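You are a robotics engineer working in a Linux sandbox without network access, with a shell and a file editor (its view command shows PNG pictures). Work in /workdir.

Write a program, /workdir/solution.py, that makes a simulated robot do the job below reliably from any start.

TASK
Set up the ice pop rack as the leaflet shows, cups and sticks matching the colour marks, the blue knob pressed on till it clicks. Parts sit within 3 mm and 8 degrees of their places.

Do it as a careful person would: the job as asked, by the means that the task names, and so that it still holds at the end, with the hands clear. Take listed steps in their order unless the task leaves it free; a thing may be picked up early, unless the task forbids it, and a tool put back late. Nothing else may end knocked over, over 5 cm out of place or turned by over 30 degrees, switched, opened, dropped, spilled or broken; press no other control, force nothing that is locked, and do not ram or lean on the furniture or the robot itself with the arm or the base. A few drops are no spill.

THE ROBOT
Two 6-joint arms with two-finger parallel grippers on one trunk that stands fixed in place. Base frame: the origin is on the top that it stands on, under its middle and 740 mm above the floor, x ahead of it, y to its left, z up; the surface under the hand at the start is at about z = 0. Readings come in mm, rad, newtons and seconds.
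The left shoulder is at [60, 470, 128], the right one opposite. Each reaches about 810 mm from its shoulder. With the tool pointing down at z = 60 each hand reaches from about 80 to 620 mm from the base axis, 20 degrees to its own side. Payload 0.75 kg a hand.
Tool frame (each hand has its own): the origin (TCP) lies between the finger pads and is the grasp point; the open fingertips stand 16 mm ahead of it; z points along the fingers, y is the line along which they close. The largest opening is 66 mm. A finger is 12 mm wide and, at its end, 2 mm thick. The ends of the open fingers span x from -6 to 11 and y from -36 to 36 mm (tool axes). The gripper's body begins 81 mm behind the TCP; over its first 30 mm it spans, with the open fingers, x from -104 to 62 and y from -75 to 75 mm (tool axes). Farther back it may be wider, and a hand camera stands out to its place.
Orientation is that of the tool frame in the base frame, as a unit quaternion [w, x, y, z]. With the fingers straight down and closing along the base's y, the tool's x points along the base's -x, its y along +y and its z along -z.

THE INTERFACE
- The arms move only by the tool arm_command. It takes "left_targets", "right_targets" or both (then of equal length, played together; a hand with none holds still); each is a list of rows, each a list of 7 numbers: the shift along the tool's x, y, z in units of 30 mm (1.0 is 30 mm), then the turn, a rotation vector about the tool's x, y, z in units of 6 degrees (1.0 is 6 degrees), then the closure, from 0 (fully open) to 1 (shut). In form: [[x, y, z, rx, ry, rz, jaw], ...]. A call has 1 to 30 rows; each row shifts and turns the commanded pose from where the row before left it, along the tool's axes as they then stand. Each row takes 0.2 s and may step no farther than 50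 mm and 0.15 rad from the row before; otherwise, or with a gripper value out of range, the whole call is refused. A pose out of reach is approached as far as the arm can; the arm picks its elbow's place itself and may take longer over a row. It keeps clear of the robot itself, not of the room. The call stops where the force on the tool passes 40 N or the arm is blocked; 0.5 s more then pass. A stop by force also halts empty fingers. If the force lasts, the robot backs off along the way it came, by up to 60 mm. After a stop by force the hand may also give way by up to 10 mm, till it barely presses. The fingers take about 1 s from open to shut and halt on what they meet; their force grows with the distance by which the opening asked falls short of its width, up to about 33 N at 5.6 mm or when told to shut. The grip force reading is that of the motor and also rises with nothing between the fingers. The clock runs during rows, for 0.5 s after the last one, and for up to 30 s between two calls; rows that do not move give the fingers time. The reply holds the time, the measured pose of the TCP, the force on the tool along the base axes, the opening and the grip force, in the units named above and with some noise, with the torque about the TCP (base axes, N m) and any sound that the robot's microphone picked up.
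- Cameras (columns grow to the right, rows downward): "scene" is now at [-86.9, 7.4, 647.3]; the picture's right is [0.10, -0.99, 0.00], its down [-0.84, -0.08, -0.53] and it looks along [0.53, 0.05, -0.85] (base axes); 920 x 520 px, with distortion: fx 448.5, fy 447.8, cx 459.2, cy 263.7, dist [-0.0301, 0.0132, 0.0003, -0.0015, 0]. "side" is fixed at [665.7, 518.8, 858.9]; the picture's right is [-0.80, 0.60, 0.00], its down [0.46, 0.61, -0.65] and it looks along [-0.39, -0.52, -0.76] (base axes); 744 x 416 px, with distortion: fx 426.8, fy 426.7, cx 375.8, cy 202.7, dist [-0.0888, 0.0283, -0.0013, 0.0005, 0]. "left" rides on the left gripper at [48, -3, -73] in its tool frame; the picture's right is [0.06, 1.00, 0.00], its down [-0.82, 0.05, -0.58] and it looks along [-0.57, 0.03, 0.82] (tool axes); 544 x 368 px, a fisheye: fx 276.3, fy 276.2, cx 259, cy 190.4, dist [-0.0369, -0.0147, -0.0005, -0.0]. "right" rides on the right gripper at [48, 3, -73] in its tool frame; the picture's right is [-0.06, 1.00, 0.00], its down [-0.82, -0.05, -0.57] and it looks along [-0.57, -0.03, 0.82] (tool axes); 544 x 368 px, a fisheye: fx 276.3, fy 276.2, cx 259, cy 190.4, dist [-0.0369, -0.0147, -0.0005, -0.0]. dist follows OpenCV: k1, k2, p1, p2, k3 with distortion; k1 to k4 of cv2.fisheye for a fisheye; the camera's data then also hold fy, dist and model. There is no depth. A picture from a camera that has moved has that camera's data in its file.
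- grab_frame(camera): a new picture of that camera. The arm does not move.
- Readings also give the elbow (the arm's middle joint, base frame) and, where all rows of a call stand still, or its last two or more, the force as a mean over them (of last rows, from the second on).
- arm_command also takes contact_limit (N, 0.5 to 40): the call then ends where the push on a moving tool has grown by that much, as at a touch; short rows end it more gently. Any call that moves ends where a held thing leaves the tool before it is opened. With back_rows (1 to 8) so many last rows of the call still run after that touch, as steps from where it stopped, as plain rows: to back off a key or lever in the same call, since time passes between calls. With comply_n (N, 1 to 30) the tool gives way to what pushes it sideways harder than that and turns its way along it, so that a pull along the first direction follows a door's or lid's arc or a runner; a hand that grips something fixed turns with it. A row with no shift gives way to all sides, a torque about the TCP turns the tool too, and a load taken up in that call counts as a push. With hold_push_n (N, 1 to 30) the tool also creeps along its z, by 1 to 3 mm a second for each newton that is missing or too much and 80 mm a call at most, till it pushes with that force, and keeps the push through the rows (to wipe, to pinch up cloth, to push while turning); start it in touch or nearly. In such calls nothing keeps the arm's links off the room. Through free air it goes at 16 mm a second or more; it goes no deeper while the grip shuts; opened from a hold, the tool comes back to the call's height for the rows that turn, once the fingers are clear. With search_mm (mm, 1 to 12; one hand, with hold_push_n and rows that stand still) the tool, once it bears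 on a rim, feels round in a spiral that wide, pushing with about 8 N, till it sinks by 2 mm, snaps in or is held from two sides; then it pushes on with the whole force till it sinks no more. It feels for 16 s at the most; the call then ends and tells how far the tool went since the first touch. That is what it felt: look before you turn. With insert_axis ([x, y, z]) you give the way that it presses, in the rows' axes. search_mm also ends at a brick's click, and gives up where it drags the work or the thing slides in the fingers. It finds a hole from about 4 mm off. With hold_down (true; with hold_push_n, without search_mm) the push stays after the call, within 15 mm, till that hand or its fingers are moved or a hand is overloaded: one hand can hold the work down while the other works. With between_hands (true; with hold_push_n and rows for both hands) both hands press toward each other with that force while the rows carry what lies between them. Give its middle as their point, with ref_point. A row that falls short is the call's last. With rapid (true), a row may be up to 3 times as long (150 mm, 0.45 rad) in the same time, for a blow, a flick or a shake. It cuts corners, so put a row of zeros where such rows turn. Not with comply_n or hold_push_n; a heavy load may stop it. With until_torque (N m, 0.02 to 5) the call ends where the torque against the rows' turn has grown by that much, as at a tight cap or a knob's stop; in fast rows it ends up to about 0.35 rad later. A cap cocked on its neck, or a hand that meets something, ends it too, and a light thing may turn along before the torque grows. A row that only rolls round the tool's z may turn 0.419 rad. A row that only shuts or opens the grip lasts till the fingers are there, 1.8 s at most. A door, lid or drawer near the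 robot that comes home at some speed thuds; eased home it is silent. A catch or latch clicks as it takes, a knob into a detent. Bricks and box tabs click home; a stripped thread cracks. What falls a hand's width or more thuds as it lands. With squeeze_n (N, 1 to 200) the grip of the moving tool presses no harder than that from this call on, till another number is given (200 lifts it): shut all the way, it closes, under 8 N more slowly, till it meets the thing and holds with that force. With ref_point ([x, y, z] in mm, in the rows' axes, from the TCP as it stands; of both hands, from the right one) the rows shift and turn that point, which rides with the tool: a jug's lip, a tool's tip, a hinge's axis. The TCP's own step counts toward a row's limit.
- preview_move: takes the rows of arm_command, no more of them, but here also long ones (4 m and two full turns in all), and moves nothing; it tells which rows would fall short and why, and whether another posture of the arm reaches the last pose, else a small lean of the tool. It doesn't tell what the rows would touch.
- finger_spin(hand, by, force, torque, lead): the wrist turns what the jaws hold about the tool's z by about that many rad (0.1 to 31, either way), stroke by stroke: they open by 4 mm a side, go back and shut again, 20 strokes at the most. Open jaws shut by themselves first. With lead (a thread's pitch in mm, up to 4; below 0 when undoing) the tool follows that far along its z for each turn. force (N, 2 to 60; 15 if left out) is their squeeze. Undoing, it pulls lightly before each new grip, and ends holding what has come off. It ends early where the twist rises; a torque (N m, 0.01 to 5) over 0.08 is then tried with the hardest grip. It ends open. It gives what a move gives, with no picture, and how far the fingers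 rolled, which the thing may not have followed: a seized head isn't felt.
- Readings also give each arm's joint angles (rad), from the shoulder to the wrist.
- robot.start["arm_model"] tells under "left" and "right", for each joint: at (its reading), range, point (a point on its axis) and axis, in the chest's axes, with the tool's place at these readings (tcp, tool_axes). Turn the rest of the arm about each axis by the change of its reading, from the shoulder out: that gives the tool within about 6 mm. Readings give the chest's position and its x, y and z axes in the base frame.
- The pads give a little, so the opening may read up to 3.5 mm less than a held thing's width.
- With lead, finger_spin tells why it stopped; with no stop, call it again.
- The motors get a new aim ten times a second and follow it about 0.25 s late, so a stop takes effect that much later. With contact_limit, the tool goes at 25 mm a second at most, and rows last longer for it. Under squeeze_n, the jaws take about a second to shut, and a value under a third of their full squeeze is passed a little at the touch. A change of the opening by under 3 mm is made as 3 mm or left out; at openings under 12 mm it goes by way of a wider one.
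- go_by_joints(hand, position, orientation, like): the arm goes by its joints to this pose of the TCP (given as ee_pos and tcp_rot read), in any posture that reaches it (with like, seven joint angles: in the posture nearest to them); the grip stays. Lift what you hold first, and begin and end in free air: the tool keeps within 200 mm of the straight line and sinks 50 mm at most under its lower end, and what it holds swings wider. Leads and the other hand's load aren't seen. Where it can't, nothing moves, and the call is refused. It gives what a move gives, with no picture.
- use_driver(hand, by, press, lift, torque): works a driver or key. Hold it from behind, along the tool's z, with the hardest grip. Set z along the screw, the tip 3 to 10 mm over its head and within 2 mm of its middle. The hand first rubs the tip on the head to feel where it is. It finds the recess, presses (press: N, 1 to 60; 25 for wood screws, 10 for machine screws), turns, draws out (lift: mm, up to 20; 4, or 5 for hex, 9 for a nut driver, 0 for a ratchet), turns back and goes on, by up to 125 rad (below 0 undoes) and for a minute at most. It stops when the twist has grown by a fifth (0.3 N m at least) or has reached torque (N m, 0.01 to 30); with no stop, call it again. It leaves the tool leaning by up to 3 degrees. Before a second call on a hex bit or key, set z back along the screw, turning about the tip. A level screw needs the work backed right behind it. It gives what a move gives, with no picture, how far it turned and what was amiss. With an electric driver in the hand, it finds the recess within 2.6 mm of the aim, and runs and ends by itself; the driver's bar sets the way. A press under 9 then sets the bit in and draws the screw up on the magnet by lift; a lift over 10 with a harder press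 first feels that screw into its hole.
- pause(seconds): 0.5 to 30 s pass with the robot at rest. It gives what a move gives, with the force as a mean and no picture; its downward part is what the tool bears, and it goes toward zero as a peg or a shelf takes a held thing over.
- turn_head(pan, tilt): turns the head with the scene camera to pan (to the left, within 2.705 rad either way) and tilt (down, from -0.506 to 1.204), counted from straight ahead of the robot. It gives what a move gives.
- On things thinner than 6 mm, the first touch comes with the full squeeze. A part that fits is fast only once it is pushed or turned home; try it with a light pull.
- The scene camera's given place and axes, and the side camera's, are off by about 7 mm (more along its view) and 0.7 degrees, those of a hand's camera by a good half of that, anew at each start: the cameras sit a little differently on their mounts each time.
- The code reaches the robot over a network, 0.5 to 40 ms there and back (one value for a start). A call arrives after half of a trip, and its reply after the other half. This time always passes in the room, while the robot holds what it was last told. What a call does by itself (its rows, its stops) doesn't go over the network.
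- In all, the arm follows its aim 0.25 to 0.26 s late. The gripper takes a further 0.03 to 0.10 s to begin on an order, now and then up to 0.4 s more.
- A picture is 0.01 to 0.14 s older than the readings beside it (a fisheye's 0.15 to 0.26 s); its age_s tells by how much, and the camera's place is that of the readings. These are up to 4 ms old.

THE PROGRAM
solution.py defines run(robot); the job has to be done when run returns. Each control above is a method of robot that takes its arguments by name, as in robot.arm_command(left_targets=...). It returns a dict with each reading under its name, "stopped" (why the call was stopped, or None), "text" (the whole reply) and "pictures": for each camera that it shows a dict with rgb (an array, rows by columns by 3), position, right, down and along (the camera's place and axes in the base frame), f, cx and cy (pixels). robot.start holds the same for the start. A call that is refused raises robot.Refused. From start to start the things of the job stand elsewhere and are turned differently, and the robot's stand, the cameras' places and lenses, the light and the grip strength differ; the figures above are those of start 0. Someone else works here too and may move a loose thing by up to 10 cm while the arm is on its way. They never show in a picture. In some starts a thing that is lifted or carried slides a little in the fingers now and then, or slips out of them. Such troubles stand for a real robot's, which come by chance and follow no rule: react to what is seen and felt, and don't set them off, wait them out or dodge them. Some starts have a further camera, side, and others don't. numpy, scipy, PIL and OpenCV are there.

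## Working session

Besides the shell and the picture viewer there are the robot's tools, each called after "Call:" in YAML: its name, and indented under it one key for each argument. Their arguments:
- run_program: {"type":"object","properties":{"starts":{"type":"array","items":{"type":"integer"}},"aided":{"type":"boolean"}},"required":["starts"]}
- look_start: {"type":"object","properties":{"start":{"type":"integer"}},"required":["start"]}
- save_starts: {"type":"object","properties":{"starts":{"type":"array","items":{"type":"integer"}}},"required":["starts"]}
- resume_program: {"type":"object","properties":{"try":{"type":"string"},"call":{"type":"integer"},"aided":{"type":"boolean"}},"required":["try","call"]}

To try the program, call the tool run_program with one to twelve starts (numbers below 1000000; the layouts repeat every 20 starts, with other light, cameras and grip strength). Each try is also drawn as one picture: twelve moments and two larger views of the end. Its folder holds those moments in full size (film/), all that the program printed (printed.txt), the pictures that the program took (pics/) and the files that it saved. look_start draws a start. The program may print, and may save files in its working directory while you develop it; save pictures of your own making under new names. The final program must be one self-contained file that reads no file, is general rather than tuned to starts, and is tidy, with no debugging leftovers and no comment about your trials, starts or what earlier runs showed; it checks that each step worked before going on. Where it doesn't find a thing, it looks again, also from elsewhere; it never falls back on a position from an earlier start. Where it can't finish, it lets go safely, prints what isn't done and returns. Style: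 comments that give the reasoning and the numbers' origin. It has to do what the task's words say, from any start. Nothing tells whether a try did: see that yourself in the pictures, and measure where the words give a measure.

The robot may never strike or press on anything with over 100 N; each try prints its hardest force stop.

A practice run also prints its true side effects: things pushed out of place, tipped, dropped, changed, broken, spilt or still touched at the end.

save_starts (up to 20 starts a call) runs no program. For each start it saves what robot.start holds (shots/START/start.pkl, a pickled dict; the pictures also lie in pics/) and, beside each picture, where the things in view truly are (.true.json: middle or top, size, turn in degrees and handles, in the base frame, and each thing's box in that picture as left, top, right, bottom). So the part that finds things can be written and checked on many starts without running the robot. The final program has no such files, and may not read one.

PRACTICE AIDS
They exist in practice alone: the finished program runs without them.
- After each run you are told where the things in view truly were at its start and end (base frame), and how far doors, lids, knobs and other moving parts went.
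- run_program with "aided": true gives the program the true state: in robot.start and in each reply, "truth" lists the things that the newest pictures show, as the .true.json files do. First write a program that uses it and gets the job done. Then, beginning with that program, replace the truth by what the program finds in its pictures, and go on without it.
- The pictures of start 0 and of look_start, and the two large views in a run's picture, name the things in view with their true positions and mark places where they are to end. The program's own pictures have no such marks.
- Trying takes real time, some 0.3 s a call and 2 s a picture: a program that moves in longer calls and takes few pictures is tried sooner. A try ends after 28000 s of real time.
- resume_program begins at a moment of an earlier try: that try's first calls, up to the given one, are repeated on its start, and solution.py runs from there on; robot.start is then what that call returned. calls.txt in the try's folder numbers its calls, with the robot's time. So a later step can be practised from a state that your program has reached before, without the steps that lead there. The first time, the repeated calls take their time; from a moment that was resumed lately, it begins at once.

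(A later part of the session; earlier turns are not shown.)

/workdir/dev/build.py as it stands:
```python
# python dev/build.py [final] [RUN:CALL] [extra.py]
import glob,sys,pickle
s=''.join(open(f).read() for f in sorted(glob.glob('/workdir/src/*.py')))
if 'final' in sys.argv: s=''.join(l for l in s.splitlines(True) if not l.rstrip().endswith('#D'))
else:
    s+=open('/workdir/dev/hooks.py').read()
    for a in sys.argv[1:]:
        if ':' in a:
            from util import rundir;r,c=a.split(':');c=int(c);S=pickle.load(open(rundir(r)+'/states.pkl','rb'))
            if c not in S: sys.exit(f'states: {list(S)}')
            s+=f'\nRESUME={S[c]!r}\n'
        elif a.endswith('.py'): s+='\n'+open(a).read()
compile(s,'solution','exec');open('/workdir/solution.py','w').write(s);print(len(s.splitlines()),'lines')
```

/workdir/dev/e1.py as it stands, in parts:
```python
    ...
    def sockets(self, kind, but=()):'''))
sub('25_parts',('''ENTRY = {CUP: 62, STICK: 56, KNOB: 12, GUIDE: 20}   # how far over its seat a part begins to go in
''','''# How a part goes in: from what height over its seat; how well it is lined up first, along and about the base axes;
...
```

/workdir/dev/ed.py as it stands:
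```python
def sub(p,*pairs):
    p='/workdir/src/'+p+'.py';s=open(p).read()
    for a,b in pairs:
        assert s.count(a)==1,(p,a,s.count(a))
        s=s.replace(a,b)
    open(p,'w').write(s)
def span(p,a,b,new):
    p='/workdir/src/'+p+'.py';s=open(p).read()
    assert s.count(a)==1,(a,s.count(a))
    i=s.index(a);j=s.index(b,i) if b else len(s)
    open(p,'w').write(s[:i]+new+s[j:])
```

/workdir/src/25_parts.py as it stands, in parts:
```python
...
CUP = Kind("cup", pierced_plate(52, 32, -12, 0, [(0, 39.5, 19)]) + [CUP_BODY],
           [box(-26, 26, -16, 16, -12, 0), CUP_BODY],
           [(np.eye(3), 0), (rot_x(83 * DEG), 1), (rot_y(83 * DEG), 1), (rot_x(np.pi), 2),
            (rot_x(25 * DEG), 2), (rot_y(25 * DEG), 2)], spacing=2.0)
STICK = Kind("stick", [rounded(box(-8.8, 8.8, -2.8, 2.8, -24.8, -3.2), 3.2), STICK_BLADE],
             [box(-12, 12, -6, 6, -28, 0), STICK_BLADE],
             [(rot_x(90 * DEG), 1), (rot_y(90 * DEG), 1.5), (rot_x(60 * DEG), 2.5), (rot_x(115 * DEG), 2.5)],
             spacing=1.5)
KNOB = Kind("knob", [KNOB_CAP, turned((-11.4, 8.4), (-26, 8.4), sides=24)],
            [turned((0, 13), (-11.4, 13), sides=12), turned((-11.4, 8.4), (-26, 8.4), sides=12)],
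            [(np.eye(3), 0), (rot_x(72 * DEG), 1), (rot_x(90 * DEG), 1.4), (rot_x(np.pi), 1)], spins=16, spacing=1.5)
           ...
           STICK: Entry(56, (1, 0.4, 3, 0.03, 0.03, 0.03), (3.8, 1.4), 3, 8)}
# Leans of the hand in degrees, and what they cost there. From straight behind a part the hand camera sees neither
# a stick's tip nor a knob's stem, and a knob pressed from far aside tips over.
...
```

View /tmp/a.png

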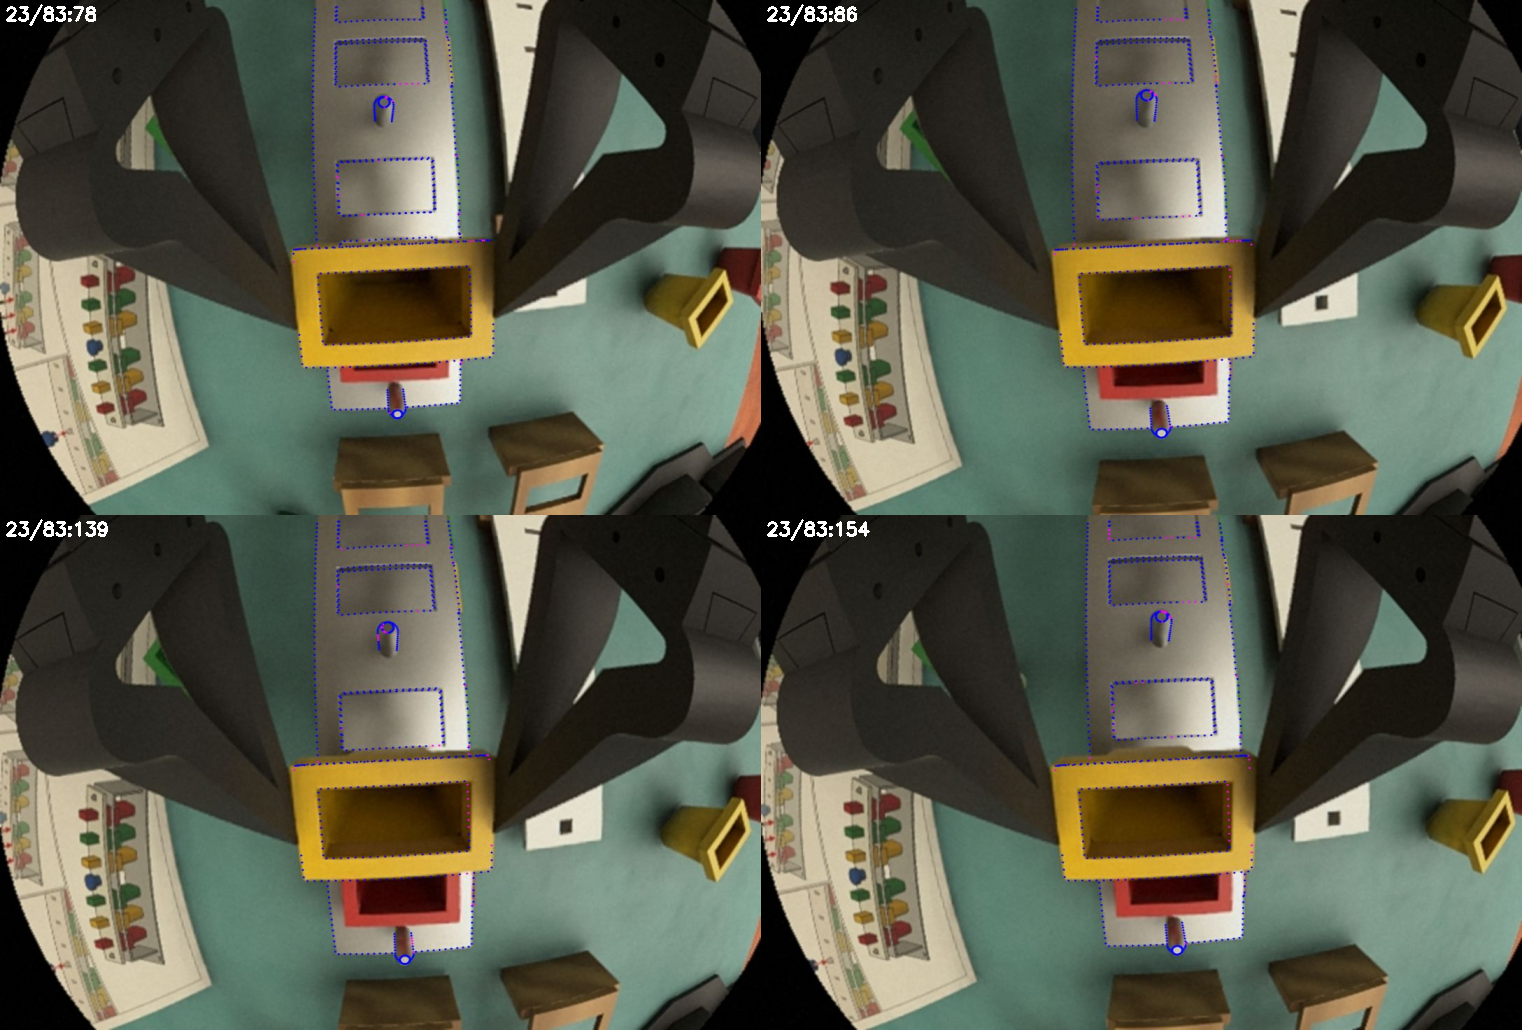

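```bash
cd /workdir; awk '/\[408 586s\] =====/{f=1} f{print} /=====/{if(f&&n++>=1)exit}' runs/023_start99/notes.txt | grep -v " feel " | cut -c1-170 | sed 's/  */ /g' | head -80
```

```text
[408 586s] ===== the yellow stick [ 478.16 -238.76 50.08] 70 [('right', 24, 30, 3.0)]
[411 595s] hover [ 477.99 -237.44 48.9 ] tilt 0
[411 595s] seen off by [ 0.78 -2.89 -0.52 1.1 0.25 -1.13]
[413 597s] near [ 477.61 -238.16 49.2 ] tilt 0
[413 597s] seen off by [ 0.13 0.77 0.3 -0.01 -0.17 2.04]
[420 605s] at grasp [-0.39 1.07 0.41 -0.06 -0.25 0.15]
[421 606s] width 22.80 [ 0.06 0.27 1.29 -0.2 -0.24 0.16]
[424 613s] grip [ 0.09 0.16 -0.54 0.79 -0.66 0.04] 0.63 0.63
[424 613s] holder [-1.08 -0.42 -0.5 -0.05 0.07 -0.01] 0.88 [0.43 0.91 1.36]
[424 613s] aside [0. 0.]
[432 621s] grip [-0.27 -0.04 0.37 0.34 0.12 0.31] 0.64 0.65
[432 621s] holder [-1.28 -0.1 -0.78 -0.05 0.06 -0.01] 0.87 [0.43 0.96 1.34]
[432 621s] error [ 1.38 1.59 0.89 -0.01 -0.43 0.71]
[435 623s] grip [ 0.14 0.02 -0.1 0.05 0.07 0.05] 0.60 0.60
[435 623s] holder [-1.21 -0.25 -0.55 -0.02 0.03 0.01] 0.89 [0.42 0.95 1.34]
[435 623s] error [ 0.81 0.33 -0.4 -0.29 0.26 -0.5 ]
[439 628s] held back [-0.2 -3.56 57.22] [12.7, 16.8, 18.7]
[440 628s] grip [-0.11 -0.06 -0.07 -0.09 0.5 0.15] 0.61 0.62
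[440 628s] holder [-1.38 -0.51 -0.56 -0.04 0. 0.02] 0.85 [0.4 0.96 1.31]
[441 629s] aside [0. 0.]
[445 632s] grip [ 0.3 0.06 -0.29 -0.1 -0.09 -0.07] 0.62 0.62
[445 632s] holder [-1.33 -0.5 -0.58 -0.03 -0.01 0.03] 0.89 [0.42 0.95 1.34]
[445 632s] error [-0.73 -0.06 -1.66 -0.46 0.04 0.3 ]
[449 637s] held back [-1.76 -2.51 57.87] [-8.6, -12.6, 1.7]
[450 637s] grip [-0.63 -0.02 0.52 0.34 0.24 0.43] 0.56 0.57
[450 637s] holder [-1.19 -0.15 -0.7 -0.04 -0.01 0.03] 0.82 [0.41 0.96 1.31]
[451 638s] aside [0. 0.]
[455 642s] grip [ 0.65 -0.04 -0.52 -0.24 -0.2 -0.36] 0.62 0.62
[455 642s] holder [-1.45 -0.72 -0.85 -0.07 -0.01 0.03] 0.88 [0.42 0.95 1.34]
[455 642s] error [-0.25 -0.01 -2.49 -0.59 0.1 -0.43]
[459 646s] held back [-2.47 -3.58 58.01] [-9.8, -15.0, 2.1]
[460 646s] grip [-0.38 0.06 0.37 0.66 0.11 0.85] 0.54 0.56
[460 646s] holder [-1.19 -0.28 -0.67 -0.03 -0.02 0.04] 0.88 [0.4 0.96 1.31]
[461 648s] aside [0. 0.]
[464 650s] grip [ 0.41 -0.07 -0.45 -0.35 -0.13 -0.37] 0.61 0.61
[464 650s] holder [-1.62 -1.1 -1.03 -0.05 -0. 0.03] 0.89 [0.42 0.94 1.34]
[464 650s] error [-1.11 -0.13 -1.29 -0.35 0.32 -0.75]
[468 654s] held back [-2.41 -3.25 58.11] [0.1, -0.3, 10.3]
[469 654s] grip [-0.23 -0.03 0.19 0.22 0.08 0.46] 0.57 0.58
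[469 654s] holder [-1.44 -0.4 -0.73 -0.04 0.01 -0.01] 0.86 [0.4 0.96 1.31]
[470 656s] aside [0. 0.]
[475 660s] grip [ 0.19 -0.08 -0.17 -0.48 0. -0.55] 0.62 0.62
[475 660s] holder [-0.89 -0.17 -0.72 -0.03 0.01 -0.04] 0.89 [0.42 0.95 1.33]
[475 660s] error [ 1.24 0.65 0.57 0.01 0.27 -1.16]
[482 667s] grip [-0.03 0.1 0.08 -0.13 0.02 -0.45] 0.62 0.62
[482 667s] holder [-1.24 -0.25 -0.89 -0.04 -0. 0.01] 0.88 [0.42 0.94 1.33]
[482 667s] error [-0.44 -1.1 -0.06 -0.19 -0.15 -0.15]
[484 668s] grip [ 0.03 -0.09 0. -0.22 0.01 -0.06] 0.60 0.60
[484 668s] holder [-0.81 0.18 -0.56 0. -0.03 0.02] 0.89 [0.42 0.95 1.33]
[484 668s] error [ 0.76 0.79 0.11 0.04 -0.16 -0.82]
[488 673s] held back [-0.71 -0.38 57.68] [-10.0, -14.6, 3.3]
[489 673s] grip [-0.53 0.04 0.34 0.32 0.93 0.36] 0.60 0.60
[489 673s] holder [-1.24 -0.15 -0.82 -0.04 -0.03 0.05] 0.87 [0.41 0.97 1.32]
[490 674s] aside [0. 1.]
[495 679s] grip [ 0.56 0.17 -0.4 0.06 -0.81 -0.31] 0.62 0.63
[495 679s] holder [-1.1 -0.04 -0.87 -0.02 0.01 -0.01] 0.89 [0.42 0.97 1.33]
[495 679s] error [ 0.88 -0.2 -0.27 -0.8 0.35 -0.34]
[498 682s] held back [-0.3 -2.48 57.9 ] [4.5, 5.7, 13.4]
[499 682s] grip [-0.05 -0.12 -0.07 0.07 -0.38 0.33] 0.59 0.59
[499 682s] holder [-1.05 0.08 -0.84 -0.05 -0.01 -0. ] 0.86 [0.41 0.99 1.3 ]
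[500 683s] aside [0. 1.]
[505 688s] grip [ 0.02 -0.08 0.07 -0.41 0.37 -0.28] 0.62 0.63
[505 688s] holder [-1.65 -0.9 -1.08 -0.08 0.01 0.01] 0.89 [0.41 0.94 1.33]
[505 688s] error [-0.46 -0.86 1.93 0.46 -0.2 -0.26]
[509 691s] grip [-0.06 0.12 0.05 0.21 -0.08 0.01] 0.65 0.65
[509 691s] holder [-1.14 0.42 -0.75 -0.04 -0.01 0. ] 0.87 [0.42 0.96 1.34]
[509 691s] error [ 0.04 1.45 -0. 0.45 -0.31 0.68]
[511 693s] grip [-0. -0.14 0.11 -0.17 0.17 0.04] 0.64 0.64
[511 693s] holder [-1.35 -0.21 -0.99 -0.05 -0.01 0.02] 0.89 [0.42 0.94 1.33]
[511 693s] error [ 0.21 -0.57 0.72 0.45 -0.13 0.09]
[514 696s] held back [-1. -1.85 57.87] [9.8, 13.2, 11.8]
[515 696s] grip [-0.67 0.03 0.36 0.45 0.13 0.52] 0.61 0.62
[515 696s] holder [-1.32 -0.06 -0.95 -0.01 -0.01 0.01] 0.84 [0.41 0.96 1.31]
[516 697s] aside [0. 1.]
[519 700s] grip [ 0.64 -0.05 -0.37 -0.46 -0.23 -0.56] 0.61 0.61
[519 700s] holder [-1.57 -0.24 -1.23 -0.07 0. 0.02] 0.88 [0.42 0.97 1.33]
[519 700s] error [-0.38 -0.03 -0.82 -0.63 0.33 -1.04]
[526 708s] dipped [-0.3 1.95 47.14] [-13.0, -16.9, -5.3]
[530 712s] down [-0.08 -0.9 6.21] [7.8, 9.5, 4.8]
[532 714s] down [-1.86 0.37 2.49] [15.7, 22.4, 3.6]
```

```bash
cd /workdir; cat > dev/_e.py <<'E'
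from ed import *
span('25_parts','# Leans of the hand in degrees',None,'''# Leans of the hand in degrees, and what they cost there. From straight behind a part the hand camera doesn't see
# where a cup's foot, a stick's tip or a knob's stem hangs, and a knob pressed from far aside tips over.
LEAN_COSTS = {CUP: ((-20, -10, 0), (6, 1, 0)),
              STICK: ((-20, -10, 10, 35, 45), (6, 2, 0, 0, 4)),
              KNOB: ((-30, -10, 0, 25, 40), (9, 0.5, 0, 0, 7))}


''')
E
dev/py _e.py; cat dev/t_plan.py; cat dev/t_drop.py; grep -h "=====.*cup" runs/0{16,19,22,23}_start*/notes.txt | grep -oE "\('(left|right)', [0-9]+, -?[0-9]+, [0-9.]+\)\]" | awk -F, '{print $2,$3}' | sort | uniq -c
```

```text
import sys,time
from lib import *
from t_survey import NAMES
RACKS={0:(327,-50),1:(378,-51),2:(380,-50),3:(380,50),4:(330,0),5:(380,-50),6:(380,-50),7:(330,-100),8:(380,-50),9:(380,-50),10:(380,-50),11:(380,-50),12:(380,-50),13:(380,-150),14:(330,50),15:(380,50),16:(380,50),17:(330,0),18:(380,50),19:(380,0)}
class Rb: 
    def __init__(s,st): s.start=st
def world(i):
    s=start(i);w=World()
    v=View(s['pictures']['scene'],[(STAND,np.eye(4))]+[b for h in SIDES for b in arm_bodies(h,joints_read(h,s),66)])
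    w.find_table(v);w.find_rack(v);w.find_leaflet(v);w.update(v);w.rack.T=pose((*RACKS[i],74))
    for t in w.pops+[w.knob,w.guide]: t.T=None
    for t in truth(i):
        k=next((v for n,v in NAMES.items() if t['name'].endswith(n)),None)
        if k is None: continue
        if 'rest' in k:
            x=min([x for x in w.rests if x.kind.name==k],key=lambda x:60 if x.T is None else norm(x.middle-t['centre']))
        else: x=next(x for x in w.loose if x.kind.name==k and x.T is None and (k not in('cup','stick') or t['name'].startswith(x.colour)))
        R=rot_z((t['yaw']-90)*DEG)@rot_x(t['tilt']*DEG);x.T=pose(t['centre']-R@x.kind.hull.middle,R)
    return w,[Arm(Rb(s),h) for h in SIDES]
if __name__=='__main__':
  for i in map(int,sys.argv[1:]):
    w,arms=world(i);out=[];t0=time.time()
    seats=[(CUP,c,y,12,w.rack) for c,y in zip(w.marks,SLOTS)]+[(GUIDE,'pale',0,20,w.rack),(KNOB,'blue',0,46,w.guide)]+[(STICK,c,y,48,w.guide) for c,y in zip(w.marks,SLOTS)]
    for kind,c,y,z,holder in seats:
        ts=[t for t in w.loose if t.kind is kind and t.colour==c and not t.home];T=w.rack.T@pose((0,y,z))
        t=max(ts,key=lambda t:t.middle[1])
        r=best_route(w,arms,t,Place(w,t,T,holder))
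        out.append(kind.name[0]+':'+('NONE' if not r else '>'.join(f"{c.arm.hand[0]}{c.grasp.width}@{c.grasp.lean/DEG:.0f}" for c in r)+f'({sum(c.cost for c in r):.0f})'))
        t.T=T;t.home=True
    print(i,f'{time.time()-t0:.0f}s',*out,flush=True)
# python t_drop.py kind N layouts... : routes for a part that has fallen somewhere between its start and its seat
import sys,time
from t_plan import *
kindname,N=sys.argv[1],int(sys.argv[2])
for i in map(int,sys.argv[3:]):
    w,arms=world(i);rng=np.random.default_rng(i)
    seats=[(CUP,c,y,12,w.rack) for c,y in zip(w.marks,SLOTS)]+[(GUIDE,'pale',0,20,w.rack),(KNOB,'blue',0,46,w.guide)]+[(STICK,c,y,48,w.guide) for c,y in zip(w.marks,SLOTS)]
    for kind,c,y,z,holder in seats:
        ts=[t for t in w.loose if t.kind is kind and t.colour==c and not t.home];T=w.rack.T@pose((0,y,z))
        t=max(ts,key=lambda t:t.middle[1])
        if kind.name==kindname:
            a=t.middle[:2]
            for k in range(N):
                while 1:
                    xy=a+(T[:2,3]-a)*rng.uniform()+rng.normal(0,40,2)
                    R=kind.lies[rng.choice({'stick':[0],'cup':[1,1,1,2,3],'knob':[1,1,2],'guide':[0]}[kindname])][0]
                    t.T=kind.resting(rot_z(rng.uniform(0,7))@R,xy)
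                    room=clearance([t.body],w.bodies([t]),60)
                    if room>1: break
                t0=time.time();out=f'{i} {y} {np.round(xy)} tilt {tilt(t.T)/DEG:.0f} head {heading(t.T[:,2])/DEG:.0f} room {room:.0f}';w.setbacks=[]
                for n in range(5):
                    r=best_route(w,arms,t,Place(w,t,T,holder))
                    if r or n==4: break
                    t1=time.time();d=best_drag(w,arms,t)
                    if not d: break
                    w.setbacks.append(d[1]);t.T=shifted(t.T,d[2]);out+=f' DRAG {d[0].hand[0]} {np.round(t.middle[:2])} ({time.time()-t1:.0f}s)'
                print(out,f'{time.time()-t0:.0f}s','NONE' if not r else ' > '.join(f"{c.arm.hand[0]}{c.grasp.width}@{c.grasp.lean/DEG:.0f}->{c.place.holder.kind.name if c.place.holder else round(tilt(c.end)/DEG)}" for c in r)+f'({sum(c.cost for c in r):.0f})',flush=True)
        t.T=T;t.home=True
     19  52  -10
     15  52  -20
     27  52  -30
      4  52  -40
    148  52  0
     57  52  10
     28  52  20
     27  52  30
      1  52  40
```

```bash
cd /workdir; (dev/py t_plan.py 0 1 2 3 4 5 6 7 8 9 > /tmp/s1.txt 2>&1 & dev/py t_plan.py 10 11 12 13 14 15 16 17 18 19 > /tmp/s2.txt 2>&1; wait); cat /tmp/s1.txt /tmp/s2.txt | sed 's/ g:.*//' > /tmp/new.txt
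sed -i 's/CUP: ((-20, -10, 0), (6, 1, 0))/CUP: ((-20, -10, 0), (0, 0, 0))/' src/25_parts.py
(dev/py t_plan.py 0 1 2 3 4 5 6 7 8 9 > /tmp/s1.txt 2>&1 & dev/py t_plan.py 10 11 12 13 14 15 16 17 18 19 > /tmp/s2.txt 2>&1; wait); cat /tmp/s1.txt /tmp/s2.txt | sed 's/ g:.*//' > /tmp/old.txt
sed -i 's/CUP: ((-20, -10, 0), (0, 0, 0))/CUP: ((-20, -10, 0), (6, 1, 0))/' src/25_parts.py; paste -d'\n' /tmp/old.txt /tmp/new.txt | sed 's/52@//g'
```

```text
0 3s c:l0(1) c:l0(1) c:l10(2) c:l30(2) c:r-20(2) c:l20>r10(1)
0 2s c:l0(1) c:l0(1) c:l10(2) c:l30(2) c:r20(2) c:l20>r10(1)
1 3s c:l0(1) c:l10(1) c:l20(2) c:l-30(3) c:r-10(2) c:l20>r0(1)
1 2s c:l0(1) c:l10(1) c:l20(2) c:l30(3) c:r10(2) c:l20>r0(1)
2 2s c:l0(1) c:l10(1) c:l20(2) c:l-30(3) c:l0>r0(1) c:r30(3)
2 3s c:l0(1) c:l10(1) c:l20(2) c:l30(4) c:l0>r0(1) c:r30(3)
3 8s c:l0(1) c:l42@-90>r-40>l0(6) c:l0(1) c:l10(1) c:r30(3) c:l-30(3)
3 7s c:l0(1) c:l42@-90>r-40>l0(6) c:l0(1) c:l10(1) c:r30(3) c:l30(3)
4 1s c:l-10(1) c:l0(1) c:l0(1) c:l20(2) c:r0(1) c:l30(3)
4 1s c:l0(2) c:l0(1) c:l0(1) c:l20(2) c:r0(1) c:l30(3)
5 3s c:l0(1) c:l20(2) c:l20(2) c:l-30(3) c:l0>r0(2) c:r0(1)
5 3s c:l0(1) c:l20(2) c:l20(2) c:l30(3) c:l0>r0(2) c:r0(1)
6 2s c:l0(1) c:l10(1) c:l20(2) c:r30(3) c:r0(1) c:l0>r0(1)
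6 2s c:l0(1) c:l10(1) c:l20(2) c:r30(3) c:r0(1) c:l0>r0(1)
7 1s c:l10(1) c:l20(2) c:l-20(2) c:r30(2) c:r-20(2) c:r0(1)
7 1s c:l10(1) c:l20(2) c:l20(2) c:r30(2) c:r20(2) c:r0(1)
8 1s c:l0(1) c:l10(1) c:l20(2) c:l-30(3) c:r30(3) c:r10(1)
8 1s c:l0(1) c:l10(1) c:l20(2) c:l30(3) c:r30(3) c:r10(1)
9 1s c:l0(1) c:l10(1) c:l20(2) c:l-30(3) c:r0(1) c:r-20(2)
9 2s c:l0(1) c:l10(1) c:l20(2) c:l0>r0(1) c:r0(1) c:r20(2)
10 4s c:l0(1) c:l10(1) c:l20(2) c:r10(1) c:l10>r0(1) c:l10>r0(1)
10 4s c:l0(1) c:l10(1) c:l20(2) c:r10(1) c:l10>r0(1) c:l10>r0(1)
11 3s c:l0(1) c:l10(1) c:r20(2) c:l-30(3) c:r20(2) c:l-20>r0(1)
11 2s c:l0(1) c:l10(1) c:r20(2) c:l30(3) c:r20(2) c:l-20>r0(1)
12 1s c:l0(2) c:l10(2) c:l20(2) c:l30(3) c:r-30(3) c:r-30(3)
12 1s c:l0(2) c:l10(2) c:l20(2) c:l30(3) c:r30(3) c:r30(3)
13 3s c:r30(2) c:l-30(3) c:r10(1) c:l0>r0(2) c:r0(1) c:r0(1)
13 3s c:r30(2) c:l30(3) c:r10(1) c:l0>r0(2) c:r0(1) c:r0(1)
14 2s c:l0(1) c:l0(1) c:l0(1) c:l0(1) c:l10(2) c:l20(2)
14 2s c:l0(1) c:l0(1) c:l0(1) c:l0(1) c:l10(2) c:l20(2)
15 2s c:l0(1) c:l0(1) c:l0(1) c:l10(1) c:r10(1) c:l-30(2)
15 2s c:l0(1) c:l0(1) c:l0(1) c:l10(1) c:r10(1) c:l30(3)
16 2s c:l0(1) c:l0(1) c:l0(1) c:l10(2) c:r10(1) c:r30(2)
16 2s c:l0(1) c:l0(1) c:l0(1) c:l10(2) c:r10(1) c:r30(2)
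17 1s c:l0(1) c:l0(1) c:l0(1) c:r10(2) c:r0(1) c:l-30(3)
17 1s c:l0(1) c:l0(1) c:l0(1) c:r10(2) c:r0(1) c:l30(3)
18 2s c:l0(1) c:l0(1) c:l0(1) c:l10(1) c:l-20(2) c:l30(2)
18 2s c:l0(1) c:l0(1) c:l0(1) c:l10(1) c:l20(2) c:l30(2)
19 4s c:l0(1) c:l0(1) c:l10(1) c:r10(1) c:l32@0>r0(2) c:l0>r0(1)
19 4s c:l0(1) c:l0(1) c:l10(1) c:r10(1) c:l32@0>r0(2) c:l0>r0(1)
```

```bash
cd /workdir; python dev/build.py
```

```text
2246 lines
```

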